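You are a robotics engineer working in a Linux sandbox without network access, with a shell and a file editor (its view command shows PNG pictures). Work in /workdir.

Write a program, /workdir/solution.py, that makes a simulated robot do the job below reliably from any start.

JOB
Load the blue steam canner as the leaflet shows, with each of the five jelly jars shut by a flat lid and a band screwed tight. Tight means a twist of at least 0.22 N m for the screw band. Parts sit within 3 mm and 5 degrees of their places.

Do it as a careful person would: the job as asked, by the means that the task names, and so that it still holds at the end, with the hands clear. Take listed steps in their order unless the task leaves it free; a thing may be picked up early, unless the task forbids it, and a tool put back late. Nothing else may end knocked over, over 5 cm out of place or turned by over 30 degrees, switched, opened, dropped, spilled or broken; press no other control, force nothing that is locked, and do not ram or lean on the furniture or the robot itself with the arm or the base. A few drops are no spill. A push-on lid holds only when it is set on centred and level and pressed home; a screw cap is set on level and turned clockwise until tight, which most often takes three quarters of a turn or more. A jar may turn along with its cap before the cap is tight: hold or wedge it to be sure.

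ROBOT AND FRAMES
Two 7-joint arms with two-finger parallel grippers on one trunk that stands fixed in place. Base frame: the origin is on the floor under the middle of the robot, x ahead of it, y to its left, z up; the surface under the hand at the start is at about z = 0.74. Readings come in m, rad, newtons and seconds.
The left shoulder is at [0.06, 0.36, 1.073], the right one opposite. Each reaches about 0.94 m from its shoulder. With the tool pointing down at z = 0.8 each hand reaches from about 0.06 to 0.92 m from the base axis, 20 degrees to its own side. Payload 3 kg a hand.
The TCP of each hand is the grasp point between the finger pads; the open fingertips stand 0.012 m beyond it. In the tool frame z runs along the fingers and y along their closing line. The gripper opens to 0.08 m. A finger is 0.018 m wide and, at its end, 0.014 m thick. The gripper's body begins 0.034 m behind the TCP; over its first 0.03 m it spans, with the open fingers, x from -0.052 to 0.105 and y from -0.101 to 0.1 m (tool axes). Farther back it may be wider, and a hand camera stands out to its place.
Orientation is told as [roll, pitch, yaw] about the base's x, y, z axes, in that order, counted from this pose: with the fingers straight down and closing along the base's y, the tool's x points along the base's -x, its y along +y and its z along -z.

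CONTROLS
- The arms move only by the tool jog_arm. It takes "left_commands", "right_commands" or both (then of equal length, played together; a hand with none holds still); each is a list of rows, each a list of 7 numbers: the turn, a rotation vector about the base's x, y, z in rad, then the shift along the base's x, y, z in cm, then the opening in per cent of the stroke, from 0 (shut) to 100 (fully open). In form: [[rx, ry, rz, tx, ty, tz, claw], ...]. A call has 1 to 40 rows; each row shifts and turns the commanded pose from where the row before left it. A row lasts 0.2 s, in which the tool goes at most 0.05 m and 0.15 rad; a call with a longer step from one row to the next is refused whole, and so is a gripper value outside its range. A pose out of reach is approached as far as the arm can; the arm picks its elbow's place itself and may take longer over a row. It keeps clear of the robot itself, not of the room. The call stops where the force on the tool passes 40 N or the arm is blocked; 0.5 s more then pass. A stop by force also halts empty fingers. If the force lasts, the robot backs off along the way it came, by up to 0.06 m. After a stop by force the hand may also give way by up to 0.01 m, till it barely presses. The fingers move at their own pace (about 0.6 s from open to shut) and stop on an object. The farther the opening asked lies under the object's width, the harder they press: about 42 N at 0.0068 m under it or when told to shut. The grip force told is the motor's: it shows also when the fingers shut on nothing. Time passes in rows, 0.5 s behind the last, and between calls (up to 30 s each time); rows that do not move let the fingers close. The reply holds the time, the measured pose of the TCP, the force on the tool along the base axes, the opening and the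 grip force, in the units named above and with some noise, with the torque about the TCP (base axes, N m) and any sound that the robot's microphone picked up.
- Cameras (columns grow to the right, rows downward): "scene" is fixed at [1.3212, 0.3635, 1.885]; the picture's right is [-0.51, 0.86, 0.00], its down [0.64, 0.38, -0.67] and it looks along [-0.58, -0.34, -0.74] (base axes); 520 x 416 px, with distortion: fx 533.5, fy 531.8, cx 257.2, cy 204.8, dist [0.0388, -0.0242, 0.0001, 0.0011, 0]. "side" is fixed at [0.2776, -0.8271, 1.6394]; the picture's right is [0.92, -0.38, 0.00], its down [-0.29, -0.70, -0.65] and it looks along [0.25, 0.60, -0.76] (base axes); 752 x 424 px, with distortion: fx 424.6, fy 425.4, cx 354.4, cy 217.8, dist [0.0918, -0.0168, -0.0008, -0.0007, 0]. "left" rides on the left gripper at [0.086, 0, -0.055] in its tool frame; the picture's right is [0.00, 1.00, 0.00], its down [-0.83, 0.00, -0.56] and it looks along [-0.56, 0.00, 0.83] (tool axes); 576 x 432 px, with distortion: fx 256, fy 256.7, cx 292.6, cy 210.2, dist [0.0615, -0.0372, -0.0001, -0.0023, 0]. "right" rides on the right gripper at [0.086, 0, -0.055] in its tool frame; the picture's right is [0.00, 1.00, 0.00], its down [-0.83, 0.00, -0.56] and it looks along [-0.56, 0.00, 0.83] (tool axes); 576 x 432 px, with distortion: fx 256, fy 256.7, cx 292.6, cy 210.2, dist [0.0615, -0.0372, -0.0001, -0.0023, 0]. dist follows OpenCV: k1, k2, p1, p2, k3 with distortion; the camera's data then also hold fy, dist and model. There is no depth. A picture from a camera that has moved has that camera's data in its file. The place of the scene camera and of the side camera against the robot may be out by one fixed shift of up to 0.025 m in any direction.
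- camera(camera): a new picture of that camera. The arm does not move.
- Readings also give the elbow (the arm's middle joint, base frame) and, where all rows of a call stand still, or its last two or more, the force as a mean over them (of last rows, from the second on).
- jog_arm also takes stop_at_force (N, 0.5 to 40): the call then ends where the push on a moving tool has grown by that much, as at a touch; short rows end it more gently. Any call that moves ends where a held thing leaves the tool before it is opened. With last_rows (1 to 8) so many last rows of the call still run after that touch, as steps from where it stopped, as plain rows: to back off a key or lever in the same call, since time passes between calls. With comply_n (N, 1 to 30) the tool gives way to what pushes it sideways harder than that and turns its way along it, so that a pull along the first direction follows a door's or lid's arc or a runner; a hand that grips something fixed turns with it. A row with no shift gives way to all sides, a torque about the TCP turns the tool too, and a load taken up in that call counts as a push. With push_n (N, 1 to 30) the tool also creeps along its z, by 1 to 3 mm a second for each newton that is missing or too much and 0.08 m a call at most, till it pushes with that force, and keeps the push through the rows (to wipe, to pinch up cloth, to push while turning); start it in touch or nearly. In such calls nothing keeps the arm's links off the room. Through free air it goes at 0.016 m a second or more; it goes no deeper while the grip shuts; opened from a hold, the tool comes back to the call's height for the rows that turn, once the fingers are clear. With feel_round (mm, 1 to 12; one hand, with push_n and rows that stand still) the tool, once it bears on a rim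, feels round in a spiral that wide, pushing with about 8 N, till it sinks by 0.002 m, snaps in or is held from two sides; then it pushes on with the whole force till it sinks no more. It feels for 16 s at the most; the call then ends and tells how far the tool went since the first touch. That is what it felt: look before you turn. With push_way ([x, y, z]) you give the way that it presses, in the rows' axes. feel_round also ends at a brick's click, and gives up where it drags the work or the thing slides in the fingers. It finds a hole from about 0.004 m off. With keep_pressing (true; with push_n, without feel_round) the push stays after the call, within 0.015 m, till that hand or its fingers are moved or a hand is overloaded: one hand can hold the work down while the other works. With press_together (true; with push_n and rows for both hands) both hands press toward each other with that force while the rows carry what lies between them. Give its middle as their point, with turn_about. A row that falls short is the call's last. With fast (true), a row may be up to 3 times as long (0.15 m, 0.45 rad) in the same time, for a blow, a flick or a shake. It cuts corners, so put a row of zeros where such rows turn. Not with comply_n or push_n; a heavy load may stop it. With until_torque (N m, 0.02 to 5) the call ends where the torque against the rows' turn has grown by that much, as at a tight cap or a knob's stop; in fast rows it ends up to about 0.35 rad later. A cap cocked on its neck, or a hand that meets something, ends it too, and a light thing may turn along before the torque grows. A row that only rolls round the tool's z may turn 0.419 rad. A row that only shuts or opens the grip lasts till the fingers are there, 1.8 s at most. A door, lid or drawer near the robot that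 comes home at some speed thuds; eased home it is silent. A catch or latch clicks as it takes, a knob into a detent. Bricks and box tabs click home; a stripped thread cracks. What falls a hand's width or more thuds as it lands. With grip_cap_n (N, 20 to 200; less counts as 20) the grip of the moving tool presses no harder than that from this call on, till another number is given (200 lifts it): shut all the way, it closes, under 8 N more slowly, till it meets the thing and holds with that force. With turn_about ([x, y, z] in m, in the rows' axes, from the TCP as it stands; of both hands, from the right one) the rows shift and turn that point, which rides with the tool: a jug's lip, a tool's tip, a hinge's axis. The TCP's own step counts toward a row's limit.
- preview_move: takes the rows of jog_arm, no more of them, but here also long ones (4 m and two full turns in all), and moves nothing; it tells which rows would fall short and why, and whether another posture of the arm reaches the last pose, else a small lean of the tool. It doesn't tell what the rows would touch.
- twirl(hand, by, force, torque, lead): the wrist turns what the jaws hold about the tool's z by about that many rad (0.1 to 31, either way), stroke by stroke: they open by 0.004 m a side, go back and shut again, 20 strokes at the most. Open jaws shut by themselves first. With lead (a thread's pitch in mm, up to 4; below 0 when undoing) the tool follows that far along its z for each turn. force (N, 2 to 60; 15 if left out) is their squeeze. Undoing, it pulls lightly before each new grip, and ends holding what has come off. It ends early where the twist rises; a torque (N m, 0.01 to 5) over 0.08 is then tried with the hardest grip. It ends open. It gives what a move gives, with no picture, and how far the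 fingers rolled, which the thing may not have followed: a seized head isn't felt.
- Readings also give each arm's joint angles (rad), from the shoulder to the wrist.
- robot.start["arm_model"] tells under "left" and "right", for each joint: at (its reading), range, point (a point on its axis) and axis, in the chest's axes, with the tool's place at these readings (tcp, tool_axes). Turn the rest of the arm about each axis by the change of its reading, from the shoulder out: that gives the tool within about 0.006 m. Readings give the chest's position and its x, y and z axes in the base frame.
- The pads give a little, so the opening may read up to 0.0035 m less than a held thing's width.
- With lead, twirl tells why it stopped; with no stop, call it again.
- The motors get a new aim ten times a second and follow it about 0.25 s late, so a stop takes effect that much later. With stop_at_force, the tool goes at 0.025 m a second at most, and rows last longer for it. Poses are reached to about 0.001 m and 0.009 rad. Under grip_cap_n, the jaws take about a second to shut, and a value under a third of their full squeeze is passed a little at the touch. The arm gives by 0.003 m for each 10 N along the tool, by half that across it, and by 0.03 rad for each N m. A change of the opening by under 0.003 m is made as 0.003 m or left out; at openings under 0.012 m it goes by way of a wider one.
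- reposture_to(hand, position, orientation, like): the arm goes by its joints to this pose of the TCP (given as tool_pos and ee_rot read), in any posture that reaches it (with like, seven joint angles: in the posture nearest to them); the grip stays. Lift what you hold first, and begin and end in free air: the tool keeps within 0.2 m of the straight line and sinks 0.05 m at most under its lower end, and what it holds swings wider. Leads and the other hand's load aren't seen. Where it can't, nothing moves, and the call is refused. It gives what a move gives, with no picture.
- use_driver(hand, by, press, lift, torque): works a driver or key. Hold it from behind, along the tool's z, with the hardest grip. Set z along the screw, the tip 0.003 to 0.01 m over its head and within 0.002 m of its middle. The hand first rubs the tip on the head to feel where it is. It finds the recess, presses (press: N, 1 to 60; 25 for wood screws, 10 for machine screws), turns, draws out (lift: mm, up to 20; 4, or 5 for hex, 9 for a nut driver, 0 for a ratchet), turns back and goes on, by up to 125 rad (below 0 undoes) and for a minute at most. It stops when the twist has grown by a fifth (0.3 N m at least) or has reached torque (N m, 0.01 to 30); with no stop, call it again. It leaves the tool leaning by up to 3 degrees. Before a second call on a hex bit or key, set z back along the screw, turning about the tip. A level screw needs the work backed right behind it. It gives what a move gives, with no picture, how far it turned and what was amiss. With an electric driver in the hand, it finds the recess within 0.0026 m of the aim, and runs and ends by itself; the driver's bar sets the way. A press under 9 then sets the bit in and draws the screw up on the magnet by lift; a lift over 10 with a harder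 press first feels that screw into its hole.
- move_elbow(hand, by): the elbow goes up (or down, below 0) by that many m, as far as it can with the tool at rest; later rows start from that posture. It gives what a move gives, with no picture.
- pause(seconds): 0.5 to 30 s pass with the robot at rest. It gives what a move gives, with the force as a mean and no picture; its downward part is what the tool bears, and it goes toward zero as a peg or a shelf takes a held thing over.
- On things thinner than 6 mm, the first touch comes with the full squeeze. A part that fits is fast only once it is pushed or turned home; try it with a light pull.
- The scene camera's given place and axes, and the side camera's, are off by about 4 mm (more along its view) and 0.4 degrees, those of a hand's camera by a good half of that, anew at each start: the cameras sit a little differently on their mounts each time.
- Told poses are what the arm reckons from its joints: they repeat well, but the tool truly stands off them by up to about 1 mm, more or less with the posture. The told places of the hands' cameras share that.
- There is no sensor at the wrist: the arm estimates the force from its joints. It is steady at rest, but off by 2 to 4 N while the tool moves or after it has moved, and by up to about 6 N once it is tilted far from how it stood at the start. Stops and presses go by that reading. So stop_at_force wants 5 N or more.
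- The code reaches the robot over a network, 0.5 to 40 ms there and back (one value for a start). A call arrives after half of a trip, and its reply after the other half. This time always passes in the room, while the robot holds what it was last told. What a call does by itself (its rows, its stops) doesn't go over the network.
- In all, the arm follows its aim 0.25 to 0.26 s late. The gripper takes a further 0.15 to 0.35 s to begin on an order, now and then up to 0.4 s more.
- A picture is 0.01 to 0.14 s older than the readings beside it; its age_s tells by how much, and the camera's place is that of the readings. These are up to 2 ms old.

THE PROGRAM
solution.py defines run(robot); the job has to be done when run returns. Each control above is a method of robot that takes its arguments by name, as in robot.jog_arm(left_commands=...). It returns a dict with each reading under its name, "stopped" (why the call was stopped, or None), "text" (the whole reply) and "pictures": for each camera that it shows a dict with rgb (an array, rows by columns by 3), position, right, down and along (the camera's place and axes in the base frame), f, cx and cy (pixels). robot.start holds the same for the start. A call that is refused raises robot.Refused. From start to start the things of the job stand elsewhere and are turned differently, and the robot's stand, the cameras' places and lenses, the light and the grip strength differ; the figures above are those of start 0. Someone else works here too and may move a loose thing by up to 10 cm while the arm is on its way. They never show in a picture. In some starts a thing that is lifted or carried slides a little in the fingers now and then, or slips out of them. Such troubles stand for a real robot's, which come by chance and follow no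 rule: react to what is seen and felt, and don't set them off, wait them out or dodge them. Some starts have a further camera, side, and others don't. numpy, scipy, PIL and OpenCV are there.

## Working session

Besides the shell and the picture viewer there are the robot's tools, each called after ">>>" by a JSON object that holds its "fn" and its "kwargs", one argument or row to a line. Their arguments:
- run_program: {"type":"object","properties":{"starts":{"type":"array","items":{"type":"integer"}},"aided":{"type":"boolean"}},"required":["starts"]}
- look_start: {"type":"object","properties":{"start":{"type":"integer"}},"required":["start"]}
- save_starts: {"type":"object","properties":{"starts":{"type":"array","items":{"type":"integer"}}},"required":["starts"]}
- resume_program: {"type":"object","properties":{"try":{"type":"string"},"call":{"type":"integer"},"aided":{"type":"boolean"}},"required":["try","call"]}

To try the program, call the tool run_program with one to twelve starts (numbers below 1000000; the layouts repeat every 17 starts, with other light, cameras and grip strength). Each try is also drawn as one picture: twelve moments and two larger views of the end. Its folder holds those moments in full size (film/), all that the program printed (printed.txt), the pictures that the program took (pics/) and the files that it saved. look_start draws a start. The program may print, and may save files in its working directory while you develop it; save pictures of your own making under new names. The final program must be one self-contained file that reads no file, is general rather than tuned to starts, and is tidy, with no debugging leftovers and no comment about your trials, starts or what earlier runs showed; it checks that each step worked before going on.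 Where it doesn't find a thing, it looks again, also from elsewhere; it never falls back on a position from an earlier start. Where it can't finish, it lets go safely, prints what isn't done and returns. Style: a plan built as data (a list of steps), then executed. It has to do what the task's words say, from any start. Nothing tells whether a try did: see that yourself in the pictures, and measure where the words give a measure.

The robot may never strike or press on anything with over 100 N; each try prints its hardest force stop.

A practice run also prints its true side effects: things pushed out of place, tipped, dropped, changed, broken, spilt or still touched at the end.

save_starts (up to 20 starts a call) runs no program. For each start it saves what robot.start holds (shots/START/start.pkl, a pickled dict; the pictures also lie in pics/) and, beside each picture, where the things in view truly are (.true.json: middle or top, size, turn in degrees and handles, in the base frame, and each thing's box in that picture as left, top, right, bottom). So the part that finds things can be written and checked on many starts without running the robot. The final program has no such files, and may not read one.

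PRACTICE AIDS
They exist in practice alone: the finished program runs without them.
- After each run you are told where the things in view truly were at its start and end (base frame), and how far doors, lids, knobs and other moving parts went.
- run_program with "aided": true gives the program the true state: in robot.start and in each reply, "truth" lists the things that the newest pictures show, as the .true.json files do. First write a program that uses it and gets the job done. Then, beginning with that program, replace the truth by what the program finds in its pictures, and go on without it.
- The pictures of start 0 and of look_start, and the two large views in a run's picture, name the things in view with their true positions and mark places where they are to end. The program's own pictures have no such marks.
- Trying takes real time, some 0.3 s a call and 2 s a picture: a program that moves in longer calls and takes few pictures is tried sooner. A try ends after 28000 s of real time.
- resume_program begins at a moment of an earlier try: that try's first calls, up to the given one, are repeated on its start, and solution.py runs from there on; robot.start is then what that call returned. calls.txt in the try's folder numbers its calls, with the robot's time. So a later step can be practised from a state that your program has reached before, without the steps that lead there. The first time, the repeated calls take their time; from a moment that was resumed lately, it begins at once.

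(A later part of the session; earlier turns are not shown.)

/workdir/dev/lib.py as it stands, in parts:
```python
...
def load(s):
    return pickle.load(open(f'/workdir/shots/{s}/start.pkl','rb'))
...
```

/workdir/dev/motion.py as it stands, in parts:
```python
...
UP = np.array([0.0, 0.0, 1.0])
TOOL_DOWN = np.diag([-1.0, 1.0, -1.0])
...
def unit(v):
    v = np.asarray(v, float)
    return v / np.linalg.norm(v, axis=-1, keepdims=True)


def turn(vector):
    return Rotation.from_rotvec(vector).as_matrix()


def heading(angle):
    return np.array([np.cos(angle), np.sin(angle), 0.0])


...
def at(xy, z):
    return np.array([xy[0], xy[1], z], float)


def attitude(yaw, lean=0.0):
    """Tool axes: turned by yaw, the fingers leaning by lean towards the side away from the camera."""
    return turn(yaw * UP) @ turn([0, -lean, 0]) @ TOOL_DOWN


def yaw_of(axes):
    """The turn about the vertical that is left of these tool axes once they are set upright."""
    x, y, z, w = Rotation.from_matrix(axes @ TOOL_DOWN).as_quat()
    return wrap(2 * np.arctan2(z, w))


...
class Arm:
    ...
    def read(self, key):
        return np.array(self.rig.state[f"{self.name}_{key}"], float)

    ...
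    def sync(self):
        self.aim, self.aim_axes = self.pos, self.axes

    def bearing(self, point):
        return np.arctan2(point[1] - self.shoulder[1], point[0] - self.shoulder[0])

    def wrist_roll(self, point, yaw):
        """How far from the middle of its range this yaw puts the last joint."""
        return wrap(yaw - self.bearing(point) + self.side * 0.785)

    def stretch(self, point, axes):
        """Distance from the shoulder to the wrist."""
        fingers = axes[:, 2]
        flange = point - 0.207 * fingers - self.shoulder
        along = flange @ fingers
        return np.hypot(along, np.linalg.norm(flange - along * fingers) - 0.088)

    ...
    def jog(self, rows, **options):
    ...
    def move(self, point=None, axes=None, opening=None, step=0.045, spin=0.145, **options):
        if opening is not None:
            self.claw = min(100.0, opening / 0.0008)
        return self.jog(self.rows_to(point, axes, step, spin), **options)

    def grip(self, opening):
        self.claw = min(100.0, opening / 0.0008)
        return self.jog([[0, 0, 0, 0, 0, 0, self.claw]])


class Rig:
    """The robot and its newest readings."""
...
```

```bash
cd /workdir
cat > dev/exp10.py <<'E'
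import pickle, time
def frame(z,x):
    z=unit(z); x=unit(np.array(x,float)-z*(np.array(x)@z)); return np.c_[x,np.cross(z,x),z]
def run(robot):
    rig=Rig(robot); L,R=rig.arms['left'],rig.arms['right']; n=[0]; logf=open('log.txt','w')
    def log(*a): print(*a,file=logf,flush=True)
    call0=rig.call
    def call(c,**k):
        r=call0(c,**k)
        if r.get('stopped') and c!='camera': log('  STOP',rig.state['clock'],r['stopped'])
        if 'feel_round' in k: log(r['text'])
        return r
    rig.call=call
    def T(name): return [t for t in rig.state['truth'] if t['name']==name]
    idx=lambda name,i=0:np.array(T(name)[i]['centre'])
    def pic(a,tag):
        r=rig.call('camera',camera=a.name)
        pickle.dump({'pic':r['pictures'][a.name],'truth':r['truth'],'state':{k:v for k,v in rig.state.items() if k not in('pictures','arm_model')}},open(f'p{n[0]:03d}_{a.name}_{tag}.pkl','wb')); n[0]+=1
    def park(a): a.move(at(a.aim,max(a.aim[2],0.97))); a.move([0.42,a.side*0.42,1.05],attitude(0))
    def within(a,p,A):
        p=np.array(p,float)
        while a.stretch(p,A)>0.70: p-=0.004*heading(a.bearing(p))
        return p
    def look(a,c,dyaw,tag,z=0.89,back=0.03):
        y=a.bearing(c)-a.side*0.785+dyaw; A=attitude(y)
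        a.move(within(a,at(c,z)+back*heading(y),A),A); pic(a,tag)
    def rep(a,p,A,like):
        try:
            rig.call('reposture_to',hand=a.name,position=[float(v) for v in p],orientation=[float(v) for v in Rotation.from_matrix(A@TOOL_DOWN).as_euler('xyz')],like=like); a.sync()
        except robot.Refused as e: log('REFUSED',e)
        a.move(p,A); log('rep',a.name,a.pos,a.read('joint angles'),a.read('elbow'))
    for a in (R,L):
        pan=idx('canner pan')
        a.move([0.5,a.side*0.28,1.06],attitude(0,-0.26)); pic(a,'survey')
        a.move([pan[0]-0.2,pan[1]+a.side*0.1,1.06],attitude(0,-0.2)); pic(a,'survey')
        a.move([min(pan[0]-0.02,.70),pan[1]+a.side*0.33,1.06],attitude(0,-0.1)); pic(a,'survey')
        park(a)
    def lean_for(a,pts,most=0.6):
        for lean in np.arange(0,most,0.03):
            if all(a.stretch(p+[0,0,dz],attitude(a.bearing(p),lean))<0.706 for p in pts for dz in(0,.08)): return lean
    def carry(a,name,gz,opening,target,high):
        c=idx(name); lean=lean_for(a,[c+[0,0,gz],target]); A=attitude(a.bearing(c),lean); B=attitude(a.bearing(target),lean)
        a.move(at(c,high),A,opening); c=idx(name); a.move(c+[0,0,gz+0.03],A); c=idx(name)
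        a.move(c+[0,0,gz],A,stop_at_force=8,step=0.005); a.grip(0); a.move(at(c,high),A); a.move([min(c[0],target[0]),c[1],high],A)
        a.move(at(target,high),B); pic(a,name.split()[-1]+'_held'); a.move(target+[0,0,0.02],B); a.move(a.aim-[0,0,0.03],B,stop_at_force=6,step=0.004)
        a.grip(opening); a.move(at(a.aim,0.92)); log(name,T(name)[0]['centre'],T(name)[0]['tilt'],idx('canner pan'))
    for d in (-2,0,2): look(R,idx('jar rack'),d,'cal',z=0.88,back=0)
    for i in range(2): look(R,idx('screw band',i),0.8,'band')
    look(R,idx('flat sealing lid',2),0.8,'lid')
    for d in (2.0,0.8,-0.6): look(R,idx('dial thermometer'),d,'thermo')
    look(R,idx('canner pan'),0.8,'pan',z=0.92,back=0)
    carry(R,'jar rack',0.025,0.05,at(idx('canner pan'),0.800),0.89); park(R)
    for d in (2,0,-2): look(L,idx('jar rack'),d,'cal',z=0.88,back=0)
    for i in (0,2): look(L,idx('small jelly jar',i),-0.8,'jar')
    look(L,idx('glass canner dome'),-0.8,'dome',z=0.92)
    carry(L,'glass canner dome',0.040,0.06,at(idx('canner pan'),0.855),0.93); look(L,idx('glass canner dome'),-0.8,'knob',z=0.94); park(L)
    t=T('dial thermometer')[0]; log(t)
    if t['tilt']>170:
        c=at(t['centre'],0.775); out=c-idx('canner pan'); a=R
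        if np.hypot(*out[:2])<0.17: A=attitude(np.arctan2(out[1],out[0]),-0.3); 
        else: A=attitude(a.bearing(c),lean_for(a,[c]))
        if abs(a.wrist_roll(c,yaw_of(A)))>2.6 or a.stretch(c,A)>0.71: A=attitude(yaw_of(A)+np.pi,0.3)
        log('pick',a.wrist_roll(c,yaw_of(A)),a.stretch(c,A))
        a.move(at(c,0.92),A,0.024); a.move(c+[0,0,0.03]); pic(a,'stem'); a.move(c,stop_at_force=8,step=0.005); a.grip(0); log('w',a.width,a.pos,T('dial thermometer')[0])
        hold=a.axes.T@-UP; off=a.axes.T@(at(c,0.7455)-a.pos)
        a.move(at(c,0.93)); pic(a,'stem_held'); a.move([0.5,-0.2,1.0],attitude(0))
        H=np.array([0.5,0,1.0]); G=frame([0,1,0],[-1,0,0]); G=turn(np.cross(G@hold,[0,1,0])/max(np.linalg.norm(np.cross(G@hold,[0,1,0])),1e-9)*np.arccos(np.clip((G@hold)[1],-1,1)))@G
        rep(a,H-G@off,G,[0.0,0.2,0.0,2.2,-1.5,1.2,0.0]); log('dial',T('dial thermometer')[0])
        Lx=frame([0,-1,0],[0,0,-1]); L.move([0.5,0.25,1.0],opening=0.06)
        rep(L,H+[0,0.07,0],Lx,[0.16,0.42,0.26,2.14,1.81,1.18,-2.6]); pic(L,'dial'); L.move(H+[0,0.004,0],step=0.005,stop_at_force=8); L.grip(0); log('L',L.width,L.read('contact_force'),R.read('contact_force'),T('dial thermometer')[0])
        R.grip(0.03); R.move(R.aim-[0,0.08,0]); pic(L,'dial_held'); log('after',L.width,L.pos,T('dial thermometer')[0])
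        rep(R,[0.42,-0.42,1.05],attitude(0),[0.05,-0.3,0.08,2.5,0.03,0.9,0.1])
        rep(L,[0.5,0.15,1.0],attitude(0),[0.25,-0.25,0.13,2.4,0.04,1.0,0.35]); pic(L,'dial_held'); log('down',L.width,L.pos,T('dial thermometer')[0])
        k=at(idx('glass canner dome'),0.862); lean=lean_for(L,[k+[0,0,.02]]); log('lean',lean)
        if lean==0:
            A=attitude(L.bearing(k)); L.move(at(k,0.95),A); pic(L,'dial_hover'); L.move(at(k,0.915),A); L.move(at(k,0.865),A,step=0.003,stop_at_force=6); log('touch',L.pos,L.read('contact_force'),T('dial thermometer')[0])
            if L.pos[2]>0.88: L.jog([[0,0,0,0,0,0,0]]*3,push_n=8,feel_round=5); log('felt',L.pos,T('dial thermometer')[0])
            L.grip(0.06); L.move(at(L.aim,0.95)); pic(L,'dial_done'); log('end',T('dial thermometer')[0],idx('glass canner dome'))
        park(L)
E
cat dev/motion.py dev/exp10.py > solution.py
```

```text
(no output)
```

>>> {"fn": "run_program", "kwargs": {
  "starts": [17,19,20,21,30,18,22,23,28,31,32,26],
  "aided": true
}}

```text
start 17: the program ran to its end; ended at 107 s after 78 calls; force stops 0; side effects: none; picture: runs/011_start17/film.png
truly, at the start (base frame, m): canner pan middle [0.608, -0.138, 0.759], turned -89.0 degrees; jar rack middle [0.646, -0.521, 0.771], turned -168.0 degrees; small jelly jar middle [0.412, 0.363, 0.769], turned -88.0 degrees; flat sealing lid middle [0.407, -0.259, 0.76], turned -93.0 degrees; small jelly jar middle [0.399, 0.278, 0.769], turned -5.0 degrees; flat sealing lid middle [0.404, -0.322, 0.76], turned -93.0 degrees; small jelly jar middle [0.462, 0.051, 0.769], turned -67.0 degrees; flat sealing lid middle [0.401, -0.385, 0.76], turned -93.0 degrees; small jelly jar middle [0.422, -0.073, 0.769], turned -3.0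 degrees; flat sealing lid middle [0.399, -0.448, 0.76], turned -93.0 degrees; small jelly jar middle [0.538, 0.025, 0.769], turned -93.0 degrees; flat sealing lid middle [0.396, -0.511, 0.76], turned -93.0 degrees; glass canner dome middle [0.65, 0.179, 0.787], turned 5.0 degrees; dial thermometer middle [0.662, -0.328, 0.763], turned 0.0 degrees; screw band middle [0.496, -0.287, 0.746], turned -86.0 degrees; screw band middle [0.502, -0.366, 0.746], turned -88.0 degrees
truly, at the end (base frame, m): canner pan middle [0.608, -0.138, 0.759], turned -89.0 degrees; jar rack middle [0.608, -0.139, 0.775], turned -130.0 degrees; small jelly jar middle [0.412, 0.363, 0.769], turned -88.0 degrees; flat sealing lid middle [0.407, -0.259, 0.76], turned -93.0 degrees; small jelly jar middle [0.399, 0.278, 0.769], turned -5.0 degrees; flat sealing lid middle [0.404, -0.322, 0.76], turned -93.0 degrees; small jelly jar middle [0.462, 0.051, 0.769], turned -67.0 degrees; flat sealing lid middle [0.401, -0.385, 0.76], turned -93.0 degrees; small jelly jar middle [0.422, -0.073, 0.769], turned -3.0 degrees; flat sealing lid middle [0.399, -0.448, 0.76], turned -93.0 degrees; small jelly jar middle [0.538, 0.025, 0.769], turned -93.0 degrees; flat sealing lid middle [0.396, -0.511, 0.76], turned -93.0 degrees; glass canner dome middle [0.651, 0.181, 0.787], turned 4.0 degrees; dial thermometer middle [0.662, -0.328, 0.763], turned 0.0 degrees; screw band middle [0.496, -0.287, 0.746], turned -86.0 degrees; screw band middle [0.502, -0.366, 0.746], turned -88.0 degrees

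start 19: the program ran to its end; ended at 106 s after 78 calls; force stops 0; side effects: none; picture: runs/011_start19/film.png
truly, at the start (base frame, m): canner pan middle [0.76, -0.04, 0.759], turned -90.0 degrees; jar rack middle [0.817, -0.427, 0.771], turned 87.0 degrees; small jelly jar middle [0.701, 0.328, 0.769], turned 169.0 degrees; flat sealing lid middle [0.573, -0.194, 0.76], turned -90.0 degrees; small jelly jar middle [0.623, 0.308, 0.769], turned -4.0 degrees; flat sealing lid middle [0.573, -0.257, 0.76], turned -90.0 degrees; small jelly jar middle [0.577, 0.139, 0.769], turned -146.0 degrees; flat sealing lid middle [0.573, -0.32, 0.76], turned -90.0 degrees; small jelly jar middle [0.549, 0.005, 0.769], turned 114.0 degrees; flat sealing lid middle [0.573, -0.383, 0.76], turned -90.0 degrees; small jelly jar middle [0.758, 0.189, 0.769], turned -94.0 degrees; flat sealing lid middle [0.573, -0.446, 0.76], turned -90.0 degrees; glass canner dome middle [0.926, 0.303, 0.787], turned 85.0 degrees; dial thermometer middle [0.648, -0.18, 0.752], turned 59.0 degrees; screw band middle [0.593, -0.105, 0.746], turned -92.0 degrees; screw band middle [0.645, -0.26, 0.746], turned -90.0 degrees
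truly, at the end (base frame, m): canner pan middle [0.76, -0.04, 0.759], turned -90.0 degrees; jar rack middle [0.761, -0.04, 0.775], turned 116.0 degrees; small jelly jar middle [0.701, 0.328, 0.769], turned 169.0 degrees; flat sealing lid middle [0.573, -0.194, 0.76], turned -90.0 degrees; small jelly jar middle [0.623, 0.308, 0.769], turned -4.0 degrees; flat sealing lid middle [0.573, -0.257, 0.76], turned -90.0 degrees; small jelly jar middle [0.577, 0.139, 0.769], turned -146.0 degrees; flat sealing lid middle [0.573, -0.32, 0.76], turned -90.0 degrees; small jelly jar middle [0.549, 0.005, 0.769], turned 114.0 degrees; flat sealing lid middle [0.573, -0.383, 0.76], turned -90.0 degrees; small jelly jar middle [0.758, 0.189, 0.769], turned -94.0 degrees; flat sealing lid middle [0.573, -0.446, 0.76], turned -90.0 degrees; glass canner dome middle [0.76, -0.042, 0.815], turned 59.0 degrees; dial thermometer middle [0.648, -0.18, 0.752], turned 59.0 degrees; screw band middle [0.593, -0.105, 0.746], turned -92.0 degrees; screw band middle [0.645, -0.26, 0.746], turned -90.0 degrees

start 20: the program ran to its end; ended at 114 s after 78 calls; force stops 0; side effects: none; picture: runs/011_start20/film.png
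truly, at the start (base frame, m): canner pan middle [0.708, -0.039, 0.759], turned -90.0 degrees; jar rack middle [0.751, -0.399, 0.771], turned -90.0 degrees; small jelly jar middle [0.479, 0.318, 0.769], turned -164.0 degrees; flat sealing lid middle [0.504, -0.137, 0.76], turned -87.0 degrees; small jelly jar middle [0.563, 0.278, 0.769], turned -95.0 degrees; flat sealing lid middle [0.508, -0.2, 0.76], turned -87.0 degrees; small jelly jar middle [0.493, 0.193, 0.769], turned -100.0 degrees; flat sealing lid middle [0.512, -0.263, 0.76], turned -87.0 degrees; small jelly jar middle [0.498, 0.08, 0.769], turned 77.0 degrees; flat sealing lid middle [0.515, -0.326, 0.76], turned -87.0 degrees; small jelly jar middle [0.72, 0.141, 0.769], turned 20.0 degrees; flat sealing lid middle [0.519, -0.389, 0.76], turned -87.0 degrees; glass canner dome middle [0.758, 0.347, 0.787], turned -118.0 degrees; dial thermometer middle [0.835, -0.238, 0.752], turned 141.0 degrees; screw band middle [0.595, -0.18, 0.746], turned -90.0 degrees; screw band middle [0.595, -0.26, 0.746], turned -90.0 degrees
truly, at the end (base frame, m): canner pan middle [0.708, -0.039, 0.759], turned -90.0 degrees; jar rack middle [0.708, -0.041, 0.775], turned -60.0 degrees; small jelly jar middle [0.479, 0.318, 0.769], turned -164.0 degrees; flat sealing lid middle [0.504, -0.137, 0.76], turned -87.0 degrees; small jelly jar middle [0.563, 0.278, 0.769], turned -95.0 degrees; flat sealing lid middle [0.508, -0.2, 0.76], turned -87.0 degrees; small jelly jar middle [0.493, 0.193, 0.769], turned -100.0 degrees; flat sealing lid middle [0.512, -0.263, 0.76], turned -87.0 degrees; small jelly jar middle [0.498, 0.08, 0.769], turned 77.0 degrees; flat sealing lid middle [0.515, -0.326, 0.76], turned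 -87.0 degrees; small jelly jar middle [0.72, 0.141, 0.769], turned 20.0 degrees; flat sealing lid middle [0.519, -0.389, 0.76], turned -87.0 degrees; glass canner dome middle [0.709, -0.04, 0.815], turned -148.0 degrees; dial thermometer middle [0.835, -0.238, 0.752], turned 141.0 degrees; screw band middle [0.595, -0.18, 0.746], turned -90.0 degrees; screw band middle [0.595, -0.26, 0.746], turned -90.0 degrees

start 21: the program ran to its end; ended at 112 s after 78 calls; force stops 0; side effects: none; picture: runs/011_start21/film.png
truly, at the start (base frame, m): canner pan middle [0.66, 0.01, 0.759], turned -90.0 degrees; jar rack middle [0.691, -0.326, 0.771], turned -88.0 degrees; small jelly jar middle [0.483, 0.482, 0.769], turned -124.0 degrees; flat sealing lid middle [0.446, -0.147, 0.76], turned -90.0 degrees; small jelly jar middle [0.536, 0.378, 0.769], turned -13.0 degrees; flat sealing lid middle [0.446, -0.21, 0.76], turned -90.0 degrees; small jelly jar middle [0.474, 0.263, 0.769], turned 25.0 degrees; flat sealing lid middle [0.445, -0.273, 0.76], turned -90.0 degrees; small jelly jar middle [0.483, 0.101, 0.769], turned -67.0 degrees; flat sealing lid middle [0.445, -0.336, 0.76], turned -90.0 degrees; small jelly jar middle [0.613, 0.192, 0.769], turned 129.0 degrees; flat sealing lid middle [0.444, -0.399, 0.76], turned -90.0 degrees; glass canner dome middle [0.735, 0.387, 0.787], turned -65.0 degrees; dial thermometer middle [0.454, 0.021, 0.752], turned 163.0 degrees; screw band middle [0.48, -0.066, 0.746], turned -96.0 degrees; screw band middle [0.526, -0.212, 0.746], turned -93.0 degrees
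truly, at the end (base frame, m): canner pan middle [0.66, 0.01, 0.759], turned -90.0 degrees; jar rack middle [0.66, 0.009, 0.775], turned -59.0 degrees; small jelly jar middle [0.483, 0.482, 0.769], turned -124.0 degrees; flat sealing lid middle [0.446, -0.147, 0.76], turned -90.0 degrees; small jelly jar middle [0.536, 0.378, 0.769], turned -13.0 degrees; flat sealing lid middle [0.446, -0.21, 0.76], turned -90.0 degrees; small jelly jar middle [0.474, 0.263, 0.769], turned 25.0 degrees; flat sealing lid middle [0.445, -0.273, 0.76], turned -90.0 degrees; small jelly jar middle [0.483, 0.101, 0.769], turned -67.0 degrees; flat sealing lid middle [0.445, -0.336, 0.76], turned -90.0 degrees; small jelly jar middle [0.613, 0.192, 0.769], turned 129.0 degrees; flat sealing lid middle [0.444, -0.399, 0.76], turned -90.0 degrees; glass canner dome middle [0.661, 0.009, 0.815], turned -97.0 degrees; dial thermometer middle [0.454, 0.021, 0.752], turned 163.0 degrees; screw band middle [0.48, -0.066, 0.746], turned -96.0 degrees; screw band middle [0.526, -0.212, 0.746], turned -93.0 degrees

start 30: the program ran to its end; ended at 112 s after 78 calls; force stops 0; side effects: none; picture: runs/011_start30/film.png
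truly, at the start (base frame, m): canner pan middle [0.591, -0.089, 0.759], turned -90.0 degrees; jar rack middle [0.699, -0.524, 0.771], turned 89.0 degrees; small jelly jar middle [0.422, 0.346, 0.769], turned 20.0 degrees; flat sealing lid middle [0.397, -0.224, 0.76], turned -86.0 degrees; small jelly jar middle [0.43, 0.237, 0.769], turned -150.0 degrees; flat sealing lid middle [0.402, -0.286, 0.76], turned -86.0 degrees; small jelly jar middle [0.402, 0.152, 0.769], turned -85.0 degrees; flat sealing lid middle [0.407, -0.349, 0.76], turned -86.0 degrees; small jelly jar middle [0.407, -0.073, 0.769], turned -86.0 degrees; flat sealing lid middle [0.411, -0.412, 0.76], turned -86.0 degrees; small jelly jar middle [0.631, 0.117, 0.769], turned -1.0 degrees; flat sealing lid middle [0.416, -0.475, 0.76], turned -86.0 degrees; glass canner dome middle [0.634, 0.315, 0.787], turned 161.0 degrees; dial thermometer middle [0.767, -0.163, 0.752], turned 3.0 degrees; screw band middle [0.495, -0.23, 0.746], turned -90.0 degrees; screw band middle [0.577, -0.346, 0.746], turned -120.0 degrees
truly, at the end (base frame, m): canner pan middle [0.591, -0.089, 0.759], turned -90.0 degrees; jar rack middle [0.591, -0.09, 0.775], turned 130.0 degrees; small jelly jar middle [0.422, 0.346, 0.769], turned 20.0 degrees; flat sealing lid middle [0.397, -0.224, 0.76], turned -86.0 degrees; small jelly jar middle [0.43, 0.237, 0.769], turned -150.0 degrees; flat sealing lid middle [0.402, -0.286, 0.76], turned -86.0 degrees; small jelly jar middle [0.402, 0.152, 0.769], turned -85.0 degrees; flat sealing lid middle [0.407, -0.349, 0.76], turned -86.0 degrees; small jelly jar middle [0.407, -0.073, 0.769], turned -86.0 degrees; flat sealing lid middle [0.411, -0.412, 0.76], turned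 -86.0 degrees; small jelly jar middle [0.631, 0.117, 0.769], turned -1.0 degrees; flat sealing lid middle [0.416, -0.475, 0.76], turned -86.0 degrees; glass canner dome middle [0.592, -0.09, 0.815], turned 125.0 degrees; dial thermometer middle [0.767, -0.163, 0.752], turned 3.0 degrees; screw band middle [0.495, -0.23, 0.746], turned -90.0 degrees; screw band middle [0.577, -0.346, 0.746], turned -120.0 degrees

start 18: the program ran to its end; ended at 159 s after 104 calls; force stops 1, the hardest at 40 N; side effects: jc meter is still touched; picture: runs/011_start18/film.png
truly, at the start (base frame, m): canner pan middle [0.727, -0.069, 0.759], turned -87.0 degrees; jar rack middle [0.831, -0.478, 0.771], turned -169.0 degrees; small jelly jar middle [0.553, 0.4, 0.769], turned -177.0 degrees; flat sealing lid middle [0.519, -0.249, 0.76], turned -95.0 degrees; small jelly jar middle [0.526, 0.303, 0.769], turned -171.0 degrees; flat sealing lid middle [0.513, -0.311, 0.76], turned -95.0 degrees; small jelly jar middle [0.56, 0.209, 0.769], turned -75.0 degrees; flat sealing lid middle [0.507, -0.374, 0.76], turned -95.0 degrees; small jelly jar middle [0.477, 0.066, 0.769], turned 28.0 degrees; flat sealing lid middle [0.502, -0.437, 0.76], turned -95.0 degrees; small jelly jar middle [0.758, 0.121, 0.769], turned 35.0 degrees; flat sealing lid middle [0.496, -0.5, 0.76], turned -95.0 degrees; glass canner dome middle [0.769, 0.334, 0.787], turned 133.0 degrees; dial thermometer middle [0.6, -0.068, 0.763], turned 175.0 degrees; screw band middle [0.563, -0.128, 0.746], turned -83.0 degrees; screw band middle [0.603, -0.291, 0.746], turned -105.0 degrees
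truly, at the end (base frame, m): canner pan middle [0.728, -0.069, 0.759], turned -87.0 degrees; jar rack middle [0.826, -0.422, 0.771], turned -169.0 degrees; small jelly jar middle [0.553, 0.4, 0.769], turned -177.0 degrees; flat sealing lid middle [0.519, -0.249, 0.76], turned -95.0 degrees; small jelly jar middle [0.526, 0.303, 0.769], turned -171.0 degrees; flat sealing lid middle [0.513, -0.311, 0.76], turned -95.0 degrees; small jelly jar middle [0.56, 0.209, 0.769], turned -75.0 degrees; flat sealing lid middle [0.507, -0.374, 0.76], turned -95.0 degrees; small jelly jar middle [0.477, 0.066, 0.769], turned 28.0 degrees; flat sealing lid middle [0.502, -0.437, 0.76], turned -95.0 degrees; small jelly jar middle [0.758, 0.121, 0.769], turned 35.0 degrees; flat sealing lid middle [0.496, -0.5, 0.76], turned -95.0 degrees; glass canner dome middle [0.727, -0.069, 0.815], turned 102.0 degrees; dial thermometer middle [0.418, 0.419, 1.028], turned 100.0 degrees; screw band middle [0.563, -0.128, 0.746], turned -83.0 degrees; screw band middle [0.603, -0.291, 0.746], turned -105.0 degrees

start 22: the program ran to its end; ended at 151 s after 104 calls; force stops 0; side effects: jc meter is still touched; picture: runs/011_start22/film.png
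truly, at the start (base frame, m): canner pan middle [0.76, -0.04, 0.759], turned -90.0 degrees; jar rack middle [0.781, -0.363, 0.771], turned -91.0 degrees; small jelly jar middle [0.603, 0.401, 0.769], turned 143.0 degrees; flat sealing lid middle [0.561, -0.147, 0.76], turned -89.0 degrees; small jelly jar middle [0.587, 0.291, 0.769], turned 118.0 degrees; flat sealing lid middle [0.562, -0.21, 0.76], turned -89.0 degrees; small jelly jar middle [0.644, 0.142, 0.769], turned -40.0 degrees; flat sealing lid middle [0.563, -0.273, 0.76], turned -89.0 degrees; small jelly jar middle [0.594, 0.023, 0.769], turned 96.0 degrees; flat sealing lid middle [0.565, -0.336, 0.76], turned -89.0 degrees; small jelly jar middle [0.784, 0.157, 0.769], turned 162.0 degrees; flat sealing lid middle [0.566, -0.399, 0.76], turned -89.0 degrees; glass canner dome middle [0.826, 0.329, 0.787], turned 82.0 degrees; dial thermometer middle [0.898, -0.253, 0.763], turned 107.0 degrees; screw band middle [0.648, -0.189, 0.746], turned -83.0 degrees; screw band middle [0.645, -0.26, 0.746], turned -90.0 degrees
truly, at the end (base frame, m): canner pan middle [0.76, -0.04, 0.759], turned -90.0 degrees; jar rack middle [0.761, -0.038, 0.775], turned -66.0 degrees; small jelly jar middle [0.603, 0.401, 0.769], turned 143.0 degrees; flat sealing lid middle [0.561, -0.147, 0.76], turned -89.0 degrees; small jelly jar middle [0.587, 0.291, 0.769], turned 118.0 degrees; flat sealing lid middle [0.562, -0.21, 0.76], turned -89.0 degrees; small jelly jar middle [0.644, 0.142, 0.769], turned -40.0 degrees; flat sealing lid middle [0.563, -0.273, 0.76], turned -89.0 degrees; small jelly jar middle [0.594, 0.023, 0.769], turned 96.0 degrees; flat sealing lid middle [0.565, -0.336, 0.76], turned -89.0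 degrees; small jelly jar middle [0.784, 0.157, 0.769], turned 162.0 degrees; flat sealing lid middle [0.566, -0.399, 0.76], turned -89.0 degrees; glass canner dome middle [0.761, -0.041, 0.815], turned 54.0 degrees; dial thermometer middle [0.419, 0.419, 1.028], turned -11.0 degrees; screw band middle [0.648, -0.189, 0.746], turned -83.0 degrees; screw band middle [0.645, -0.26, 0.746], turned -90.0 degrees

start 23: the program ran to its end; ended at 150 s after 104 calls; force stops 0; side effects: jc meter is still touched; picture: runs/011_start23/film.png
truly, at the start (base frame, m): canner pan middle [0.81, -0.09, 0.759], turned -90.0 degrees; jar rack middle [0.859, -0.407, 0.771], turned -90.0 degrees; small jelly jar middle [0.656, 0.282, 0.769], turned 85.0 degrees; flat sealing lid middle [0.609, -0.244, 0.76], turned -89.0 degrees; small jelly jar middle [0.561, 0.099, 0.769], turned -2.0 degrees; flat sealing lid middle [0.61, -0.307, 0.76], turned -89.0 degrees; small jelly jar middle [0.655, 0.118, 0.769], turned 115.0 degrees; flat sealing lid middle [0.61, -0.37, 0.76], turned -89.0 degrees; small jelly jar middle [0.617, -0.043, 0.769], turned -10.0 degrees; flat sealing lid middle [0.611, -0.433, 0.76], turned -89.0 degrees; small jelly jar middle [0.843, 0.1, 0.769], turned 150.0 degrees; flat sealing lid middle [0.612, -0.496, 0.76], turned -89.0 degrees; glass canner dome middle [0.876, 0.301, 0.787], turned 23.0 degrees; dial thermometer middle [0.92, -0.306, 0.768], turned 61.0 degrees; screw band middle [0.636, -0.14, 0.746], turned -109.0 degrees; screw band middle [0.7, -0.281, 0.746], turned -110.0 degrees
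truly, at the end (base frame, m): canner pan middle [0.81, -0.09, 0.759], turned -90.0 degrees; jar rack middle [0.811, -0.091, 0.775], turned -67.0 degrees; small jelly jar middle [0.656, 0.282, 0.769], turned 85.0 degrees; flat sealing lid middle [0.609, -0.244, 0.76], turned -89.0 degrees; small jelly jar middle [0.561, 0.099, 0.769], turned -2.0 degrees; flat sealing lid middle [0.61, -0.307, 0.76], turned -89.0 degrees; small jelly jar middle [0.655, 0.118, 0.769], turned 115.0 degrees; flat sealing lid middle [0.61, -0.37, 0.76], turned -89.0 degrees; small jelly jar middle [0.617, -0.043, 0.769], turned -10.0 degrees; flat sealing lid middle [0.611, -0.433, 0.76], turned -89.0 degrees; small jelly jar middle [0.843, 0.1, 0.769], turned 150.0 degrees; flat sealing lid middle [0.612, -0.496, 0.76], turned -89.0 degrees; glass canner dome middle [0.811, -0.09, 0.815], turned -4.0 degrees; dial thermometer middle [0.422, 0.42, 1.028], turned 20.0 degrees; screw band middle [0.636, -0.14, 0.746], turned -109.0 degrees; screw band middle [0.7, -0.281, 0.746], turned -110.0 degrees

start 28: the program ran to its end; ended at 168 s after 112 calls; force stops 0; side effects: none; picture: runs/011_start28/film.png
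truly, at the start (base frame, m): canner pan middle [0.68, 0.057, 0.759], turned -87.0 degrees; jar rack middle [0.715, -0.284, 0.771], turned -86.0 degrees; small jelly jar middle [0.477, 0.345, 0.769], turned 76.0 degrees; flat sealing lid middle [0.473, -0.094, 0.76], turned -90.0 degrees; small jelly jar middle [0.578, 0.404, 0.769], turned -101.0 degrees; flat sealing lid middle [0.473, -0.157, 0.76], turned -90.0 degrees; small jelly jar middle [0.571, 0.332, 0.769], turned 1.0 degrees; flat sealing lid middle [0.473, -0.22, 0.76], turned -90.0 degrees; small jelly jar middle [0.491, 0.144, 0.769], turned -133.0 degrees; flat sealing lid middle [0.473, -0.283, 0.76], turned -90.0 degrees; small jelly jar middle [0.682, 0.244, 0.769], turned 86.0 degrees; flat sealing lid middle [0.473, -0.346, 0.76], turned -90.0 degrees; glass canner dome middle [0.788, 0.461, 0.787], turned 74.0 degrees; dial thermometer middle [0.754, -0.044, 0.763], turned -47.0 degrees; screw band middle [0.507, 0.053, 0.746], turned 176.0 degrees; screw band middle [0.548, -0.167, 0.746], turned -95.0 degrees
truly, at the end (base frame, m): canner pan middle [0.68, 0.057, 0.759], turned -88.0 degrees; jar rack middle [0.679, 0.057, 0.775], turned -64.0 degrees; small jelly jar middle [0.477, 0.345, 0.769], turned 76.0 degrees; flat sealing lid middle [0.473, -0.094, 0.76], turned -90.0 degrees; small jelly jar middle [0.578, 0.404, 0.769], turned -101.0 degrees; flat sealing lid middle [0.473, -0.157, 0.76], turned -90.0 degrees; small jelly jar middle [0.571, 0.332, 0.769], turned 1.0 degrees; flat sealing lid middle [0.473, -0.22, 0.76], turned -90.0 degrees; small jelly jar middle [0.491, 0.144, 0.769], turned -133.0 degrees; flat sealing lid middle [0.473, -0.283, 0.76], turned -90.0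 degrees; small jelly jar middle [0.682, 0.244, 0.769], turned 86.0 degrees; flat sealing lid middle [0.473, -0.346, 0.76], turned -90.0 degrees; glass canner dome middle [0.68, 0.059, 0.815], turned 40.0 degrees; dial thermometer middle [0.68, 0.058, 0.849], turned 52.0 degrees; screw band middle [0.507, 0.053, 0.746], turned 176.0 degrees; screw band middle [0.548, -0.167, 0.746], turned -95.0 degrees

start 31: the program ran to its end; ended at 155 s after 104 calls; force stops 0; side effects: jc meter is still touched; picture: runs/011_start31/film.png
truly, at the start (base frame, m): canner pan middle [0.752, -0.041, 0.759], turned -94.0 degrees; jar rack middle [0.768, -0.485, 0.771], turned 62.0 degrees; small jelly jar middle [0.522, 0.449, 0.769], turned -102.0 degrees; flat sealing lid middle [0.508, -0.198, 0.76], turned -92.0 degrees; small jelly jar middle [0.645, 0.244, 0.769], turned -165.0 degrees; flat sealing lid middle [0.506, -0.261, 0.76], turned -92.0 degrees; small jelly jar middle [0.521, 0.215, 0.769], turned 76.0 degrees; flat sealing lid middle [0.503, -0.324, 0.76], turned -92.0 degrees; small jelly jar middle [0.54, 0.017, 0.769], turned 178.0 degrees; flat sealing lid middle [0.501, -0.387, 0.76], turned -92.0 degrees; small jelly jar middle [0.595, 0.13, 0.769], turned -104.0 degrees; flat sealing lid middle [0.499, -0.45, 0.76], turned -92.0 degrees; glass canner dome middle [0.907, 0.315, 0.787], turned -28.0 degrees; dial thermometer middle [0.891, -0.309, 0.763], turned 133.0 degrees; screw band middle [0.526, -0.113, 0.746], turned -65.0 degrees; screw band middle [0.592, -0.221, 0.746], turned 100.0 degrees
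truly, at the end (base frame, m): canner pan middle [0.752, -0.041, 0.759], turned -94.0 degrees; jar rack middle [0.752, -0.04, 0.775], turned 96.0 degrees; small jelly jar middle [0.522, 0.449, 0.769], turned -102.0 degrees; flat sealing lid middle [0.508, -0.198, 0.76], turned -92.0 degrees; small jelly jar middle [0.645, 0.244, 0.769], turned -165.0 degrees; flat sealing lid middle [0.506, -0.261, 0.76], turned -92.0 degrees; small jelly jar middle [0.521, 0.215, 0.769], turned 76.0 degrees; flat sealing lid middle [0.503, -0.324, 0.76], turned -92.0 degrees; small jelly jar middle [0.54, 0.017, 0.769], turned 178.0 degrees; flat sealing lid middle [0.501, -0.387, 0.76], turned -92.0 degrees; small jelly jar middle [0.595, 0.13, 0.769], turned -104.0 degrees; flat sealing lid middle [0.499, -0.45, 0.76], turned -92.0 degrees; glass canner dome middle [0.752, -0.041, 0.815], turned -55.0 degrees; dial thermometer middle [0.421, 0.419, 1.028], turned -35.0 degrees; screw band middle [0.526, -0.113, 0.746], turned -65.0 degrees; screw band middle [0.592, -0.221, 0.746], turned 100.0 degrees

start 32: the program ran to its end; ended at 170 s after 111 calls; force stops 0; side effects: none; picture: runs/011_start32/film.png
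truly, at the start (base frame, m): canner pan middle [0.694, 0.02, 0.759], turned -90.0 degrees; jar rack middle [0.767, -0.353, 0.771], turned -94.0 degrees; small jelly jar middle [0.634, 0.388, 0.769], turned -103.0 degrees; flat sealing lid middle [0.521, -0.145, 0.76], turned -91.0 degrees; small jelly jar middle [0.533, 0.44, 0.769], turned -13.0 degrees; flat sealing lid middle [0.52, -0.208, 0.76], turned -91.0 degrees; small jelly jar middle [0.613, 0.298, 0.769], turned -24.0 degrees; flat sealing lid middle [0.518, -0.271, 0.76], turned -91.0 degrees; small jelly jar middle [0.51, 0.168, 0.769], turned -70.0 degrees; flat sealing lid middle [0.517, -0.334, 0.76], turned -91.0 degrees; small jelly jar middle [0.597, 0.207, 0.769], turned -158.0 degrees; flat sealing lid middle [0.515, -0.397, 0.76], turned -91.0 degrees; glass canner dome middle [0.872, 0.387, 0.787], turned -70.0 degrees; dial thermometer middle [0.56, -0.044, 0.763], turned 154.0 degrees; screw band middle [0.595, -0.13, 0.746], turned -90.0 degrees; screw band middle [0.595, -0.21, 0.746], turned -90.0 degrees
truly, at the end (base frame, m): canner pan middle [0.694, 0.02, 0.759], turned -90.0 degrees; jar rack middle [0.696, 0.019, 0.775], turned -64.0 degrees; small jelly jar middle [0.634, 0.388, 0.769], turned -103.0 degrees; flat sealing lid middle [0.521, -0.145, 0.76], turned -91.0 degrees; small jelly jar middle [0.533, 0.44, 0.769], turned -13.0 degrees; flat sealing lid middle [0.52, -0.208, 0.76], turned -91.0 degrees; small jelly jar middle [0.613, 0.298, 0.769], turned -24.0 degrees; flat sealing lid middle [0.518, -0.271, 0.76], turned -91.0 degrees; small jelly jar middle [0.51, 0.168, 0.769], turned -70.0 degrees; flat sealing lid middle [0.517, -0.334, 0.76], turned -91.0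 degrees; small jelly jar middle [0.597, 0.207, 0.769], turned -158.0 degrees; flat sealing lid middle [0.515, -0.397, 0.76], turned -91.0 degrees; glass canner dome middle [0.695, 0.022, 0.815], turned -100.0 degrees; dial thermometer middle [0.695, 0.023, 0.849], turned 117.0 degrees; screw band middle [0.595, -0.13, 0.746], turned -90.0 degrees; screw band middle [0.595, -0.21, 0.746], turned -90.0 degrees

start 26: the program ran to its end; ended at 162 s after 111 calls; force stops 0; side effects: none; picture: runs/011_start26/film.png
truly, at the start (base frame, m): canner pan middle [0.748, 0.064, 0.759], turned -93.0 degrees; jar rack middle [0.753, -0.354, 0.771], turned -173.0 degrees; small jelly jar middle [0.653, 0.488, 0.769], turned -62.0 degrees; flat sealing lid middle [0.504, -0.055, 0.76], turned -87.0 degrees; small jelly jar middle [0.669, 0.378, 0.769], turned -86.0 degrees; flat sealing lid middle [0.506, -0.118, 0.76], turned -87.0 degrees; small jelly jar middle [0.536, 0.387, 0.769], turned 24.0 degrees; flat sealing lid middle [0.509, -0.181, 0.76], turned -87.0 degrees; small jelly jar middle [0.511, 0.194, 0.769], turned -52.0 degrees; flat sealing lid middle [0.512, -0.244, 0.76], turned -87.0 degrees; small jelly jar middle [0.615, 0.238, 0.769], turned -88.0 degrees; flat sealing lid middle [0.515, -0.307, 0.76], turned -87.0 degrees; glass canner dome middle [0.852, 0.404, 0.787], turned 19.0 degrees; dial thermometer middle [0.793, -0.218, 0.763], turned 178.0 degrees; screw band middle [0.588, -0.058, 0.746], turned -89.0 degrees; screw band middle [0.594, -0.166, 0.746], turned -107.0 degrees
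truly, at the end (base frame, m): canner pan middle [0.748, 0.064, 0.759], turned -93.0 degrees; jar rack middle [0.749, 0.066, 0.775], turned -141.0 degrees; small jelly jar middle [0.653, 0.488, 0.769], turned -62.0 degrees; flat sealing lid middle [0.504, -0.055, 0.76], turned -87.0 degrees; small jelly jar middle [0.669, 0.378, 0.769], turned -86.0 degrees; flat sealing lid middle [0.506, -0.118, 0.76], turned -87.0 degrees; small jelly jar middle [0.536, 0.387, 0.769], turned 24.0 degrees; flat sealing lid middle [0.509, -0.181, 0.76], turned -87.0 degrees; small jelly jar middle [0.511, 0.194, 0.769], turned -52.0 degrees; flat sealing lid middle [0.512, -0.244, 0.76], turned -87.0 degrees; small jelly jar middle [0.615, 0.238, 0.769], turned -88.0 degrees; flat sealing lid middle [0.515, -0.307, 0.76], turned -87.0 degrees; glass canner dome middle [0.749, 0.063, 0.815], turned -8.0 degrees; dial thermometer middle [0.749, 0.063, 0.849], turned -102.0 degrees; screw band middle [0.588, -0.058, 0.746], turned -89.0 degrees; screw band middle [0.594, -0.166, 0.746], turned -107.0 degrees
```

```bash
cd /workdir && for s in 17 18 28 32; do echo == $s; cut -c1-330 runs/011_start$s/log.txt | sed "s/'name': 'dial thermometer', //; s/'size': [^]]*\], //; s/, 'foot_top_z.*//" | grep -v "as much as was asked" | head -40; done
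```

```text
== 17
jar rack [0.608, -0.139, 0.775] 0 [ 0.608 -0.138  0.759]
  STOP 91.4 stopped in row 3 (left hand): the held thing left the tool; the commanded pose is now the measured one
glass canner dome [0.651, 0.181, 0.787] 0 [ 0.608 -0.138  0.759]
{'centre': [0.662, -0.328, 0.763], 'yaw': 0.0, 'tilt': 15
== 18
  STOP 50.4 stopped in row 7 (right hand): the force on the tool passed its limit at 40 N (the readings are from after the stop); the commanded pose is now the measured one
jar rack [0.826, -0.422, 0.771] 0 [ 0.727 -0.069  0.759]
glass canner dome [0.727, -0.069, 0.815] 0 [ 0.727 -0.069  0.759]
{'centre': [0.6, -0.068, 0.763], 'yaw': 175.0, 'tilt': 180
pick 1.8529347157780132 0.4911910010394541
w 0.0061 [ 0.5998 -0.0669  0.776 ] {'centre': [0.6, -0.066, 0.764], 'yaw': 175.0, 'tilt': 180
REFUSED it found no way there; nothing moved
rep right [ 0.4999 -0.0305  0.9993] [ 0.428  0.347 -0.185  2.201  1.569  1.646 -0.976] [ 0.234  -0.297   1.3418]
dial {'centre': [0.501, -0.017, 0.999], 'yaw': -1.0, 'tilt': 90
rep left [0.4999 0.0702 0.9997] [-0.082  0.201  0.295  2.423  1.721  1.417 -2.628] [0.2022 0.348  1.3672]
L 0.0389 [0.9 3.1 0.2] [-0.5  0.7  0.1] {'centre': [0.5, -0.017, 0.999], 'yaw': 0.0, 'tilt': 90
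after 0.0389 [0.5001 0.0047 1.0005] {'centre': [0.5, -0.017, 0.999], 'yaw': 0.0, 'tilt': 90
rep right [ 0.4206 -0.4196  1.0492] [-0.105 -0.545 -0.056  2.662 -0.035  1.026 -0.138] [-0.0331 -0.355   1.386 ]
REFUSED it found no way there; nothing moved
rep left [0.5001 0.1489 1.0002] [-0.49  -0.138  0.929  2.36   0.147  0.876  0.339] [0.096  0.3039 1.3931]
down 0.0389 [0.5001 0.1489 1.0002] {'centre': [0.498, 0.148, 0.978], 'yaw': 100.0, 'tilt': 0
lean 0.03
== 28
jar rack [0.679, 0.056, 0.775] 0 [0.68  0.057 0.759]
glass canner dome [0.68, 0.056, 0.815] 0 [0.68  0.057 0.759]
{'centre': [0.754, -0.044, 0.763], 'yaw': -47.0, 'tilt': 180
pick -2.1506361819663224 0.6958069286654441
w 0.0059 [ 0.7533 -0.0444  0.7766] {'centre': [0.753, -0.044, 0.764], 'yaw': -46.0, 'tilt': 180
rep right [ 0.5003 -0.031   0.9992] [-1.037  1.471  1.428  2.313  0.227  0.625 -0.302] [ 0.2911 -0.59    1.093 ]
dial {'centre': [0.501, -0.017, 0.999], 'yaw': -8.0, 'tilt': 90
rep left [0.4995 0.0701 0.9995] [-0.105  0.202  0.318  2.424  1.721  1.412 -2.632] [0.2018 0.3489 1.3672]
L 0.0386 [-0.9  0.8  1.7] [-2.  -1.6 -1. ] {'centre': [0.499, -0.016, 0.999], 'yaw': -7.0, 'tilt': 90
after 0.0386 [0.4999 0.0037 0.9999] {'centre': [0.498, -0.017, 0.999], 'yaw': -7.0, 'tilt': 90
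rep right [ 0.42   -0.4195  1.0504] [-0.103 -0.55  -0.058  2.663 -0.037  1.028 -0.134] [-0.0351 -0.3551  1.386 ]
REFUSED it found no way there; nothing moved
rep left [0.4995 0.1486 1.0006] [-0.496 -0.15   0.935  2.368  0.157  0.866  0.328] [0.0931 0.3019 1.3929]
down 0.0386 [0.4995 0.1486 1.0006] {'centre': [0.499, 0.146, 0.98], 'yaw': 78.0, 'tilt': 7
lean 0.0
touch [0.6789 0.0542 0.9061] [-2.8 -0.3 -0.5] {'centre': [0.678, 0.053, 0.885], 'yaw': 53.0, 'tilt': 7
  STOP 161.3 stopped in row 3 (left hand): it sank and bears again, or is held from two sides; the commanded pose is now the measured one
clock: 161.3
left_tool_pos: [0.6812, 0.0594, 0.8757]
left_ee_rot: [0.07, -0.003, -0.457]
left_contact_force: [-3.2, -1.2, 1.4]
left_mean force: [-2.82, -0.81, 5.16]
left_torque: [0.2, 0.01, -0.1]
left_width: 0.0386
left_grip_force: 25.9
left_joint angles: [-0.084, 0.794, 0.677, 1.6, -0.66, 0.977, 0.377]
left_elbow: [0.334, 0.331, 1.2491]
right_tool_pos: [0.4196, -0.4199, 1.0505]
right_ee_rot: [0.0, 0.0, 0.0]
right_contact_force: [-1.0, -1.1, -0.4]
right_mean force: [0.18, -0.7, -0.34]
right_torque: [0.11, -0.11, 0.11]
right_width: 0.03
right_grip_force: 0.0
right_joint angles: [-0.103, -0.55, -0.059, 2.663, -0.037, 1.028, -0.136]
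right_elbow: [-0.0351, -0.355, 1.3849]
left joints allow a turn about the tool's z of: [4.189, -2.443]
the left tool went since the first touch: [0.0025, 0.0044, -0.0304]
chest position: [-0.0, 0.0001, 1.073]
chest axes: [[1.0, 0.0, 0.0], [0.0, 1.0, 0.0], [0.0, 0.0, 1.0]]
== 32
jar rack [0.696, 0.019, 0.775] 0 [0.694 0.02  0.759]
glass canner dome [0.695, 0.022, 0.815] 0 [0.694 0.02  0.759]
{'centre': [0.56, -0.044, 0.763], 'yaw': 154.0, 'tilt': 180
pick 2.2385527461895274 0.4640535721818631
w 0.006 [ 0.5601 -0.0448  0.7754] {'centre': [0.56, -0.045, 0.764], 'yaw': 153.0, 'tilt': 180
rep right [ 0.5008 -0.0293  1.0002] [-1.03   1.461  1.431  2.307  0.227  0.625 -0.295] [ 0.292  -0.588   1.0959]
dial {'centre': [0.501, -0.018, 1.0], 'yaw': -1.0, 'tilt': 91
rep left [0.4998 0.0706 0.9999] [-0.094  0.197  0.307  2.428  1.724  1.41  -2.635] [0.201  0.3479 1.367 ]
L 0.0386 [-2.   1.2  0.6] [-3.3  0.2  0.2] {'centre': [0.5, -0.018, 1.0], 'yaw': 0.0, 'tilt': 90
after 0.0386 [0.5002 0.0046 1.0006] {'centre': [0.5, -0.018, 1.0], 'yaw': 0.0, 'tilt': 90
rep right [ 0.4198 -0.4198  1.0499] [-0.103 -0.55  -0.061  2.665 -0.035  1.025 -0.138] [-0.035  -0.3549  1.385 ]
REFUSED it found no way there; nothing moved
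rep left [0.4996 0.1504 1.0002] [-0.517 -0.15   0.951  2.365  0.157  0.873  0.328] [0.0931 0.3023 1.3927]
down 0.0386 [0.4996 0.1504 1.0002] {'centre': [0.499, 0.151, 0.978], 'yaw': 145.0, 'tilt': 1
lean 0.0
touch [0.6951 0.0222 0.8721] [-0.5 -0.6  0.3] {'centre': [0.695, 0.023, 0.85], 'yaw': 117.0, 'tilt': 0
end {'centre': [0.695, 0.023, 0.849], 'yaw': 117.0, 'tilt': 0
```

```bash
cd /workdir && sed -n 38,56p runs/011_start18/calls.txt | cut -c1-220; python3 -c "
import sys; sys.path.insert(0,'dev')
from lib import *
for f in sorted(glob.glob('runs/011_start18/p*.pkl'))[:20]:
    p=pickle.load(open(f,'rb')); print(f[-26:],p['state']['clock'],[t['centre'] for t in p['truth'] if t['name']=='jar rack'],p['state']['right_tool_pos'])
"; sed -n 60,70p runs/011_start17/calls.txt | cut -c1-220; ls runs/011_start18/pics | head
```

```text
38 48.5 s jog_arm
39 50.4 s jog_arm
40 51.7 s jog_arm
41 52.8 s jog_arm
42 54.0 s jog_arm
43 56.3 s jog_arm
44 56.4 s camera
45 57.3 s jog_arm
46 59.4 s jog_arm
47 60.5 s jog_arm
48 61.7 s jog_arm
49 62.6 s jog_arm
50 66.1 s jog_arm
51 70.4 s jog_arm
52 70.5 s camera
53 74.5 s jog_arm
54 74.6 s camera
55 78.0 s jog_arm
56 78.0 s camera
rt18/p000_right_survey.pkl 1.2 [[0.831, -0.478, 0.771]] [0.5002, -0.2802, 1.0606]
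rt18/p001_right_survey.pkl 2.4 [[0.831, -0.478, 0.771]] [0.5273, -0.1689, 1.0599]
rt18/p002_right_survey.pkl 4.3 [[0.831, -0.478, 0.771]] [0.7002, -0.3995, 1.0609]
art18/p003_left_survey.pkl 8.0 [[0.831, -0.478, 0.771]] [0.42, -0.4203, 1.0503]
art18/p004_left_survey.pkl 10.6 [[0.831, -0.478, 0.771]] [0.4201, -0.4204, 1.0503]
art18/p005_left_survey.pkl 13.3 [[0.831, -0.478, 0.771]] [0.4201, -0.4204, 1.0503]
start18/p006_right_cal.pkl 19.5 [[0.831, -0.478, 0.771]] [0.8305, -0.4787, 0.8809]
start18/p007_right_cal.pkl 22.8 [[0.831, -0.478, 0.771]] [0.831, -0.4785, 0.8804]
start18/p008_right_cal.pkl 26.3 [[0.831, -0.478, 0.771]] [0.8312, -0.4786, 0.8807]
tart18/p009_right_band.pkl 29.2 [[0.831, -0.478, 0.771]] [0.5498, -0.1004, 0.8905]
tart18/p010_right_band.pkl 30.6 [[0.831, -0.478, 0.771]] [0.5989, -0.2612, 0.8906]
start18/p011_right_lid.pkl 32.5 [[0.831, -0.478, 0.771]] [0.509, -0.3437, 0.8904]
rt18/p012_right_thermo.pkl 36.2 [[0.831, -0.478, 0.771]] [0.5701, -0.0723, 0.8902]
rt18/p013_right_thermo.pkl 38.6 [[0.831, -0.478, 0.771]] [0.586, -0.0422, 0.8905]
rt18/p014_right_thermo.pkl 41.1 [[0.831, -0.478, 0.771]] [0.6239, -0.0487, 0.89]
start18/p015_right_pan.pkl 43.9 [[0.831, -0.478, 0.771]] [0.7282, -0.069, 0.9203]
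8/p016_right_rack_held.pkl 56.3 [[0.826, -0.422, 0.771]] [0.7261, -0.0692, 0.8902]
_start18/p017_left_cal.pkl 70.4 [[0.826, -0.422, 0.771]] [0.4209, -0.4189, 1.0497]
_start18/p018_left_cal.pkl 74.5 [[0.826, -0.422, 0.771]] [0.4209, -0.4189, 1.0497]
_start18/p019_left_cal.pkl 78.0 [[0.826, -0.422, 0.771]] [0.4208, -0.419, 1.0497]
60 81.3 s camera
61 83.0 s jog_arm
62 83.0 s camera
63 85.8 s jog_arm
64 86.7 s jog_arm
65 88.4 s jog_arm
66 90.1 s jog_arm
67 91.4 s jog_arm
68 92.3 s jog_arm
69 95.2 s jog_arm
70 95.2 s camera
000_left.json
000_left.png
000_right.json
000_right.png
000_scene.json
000_scene.png
000_side.json
000_side.png
002_right.json
002_right.png
```

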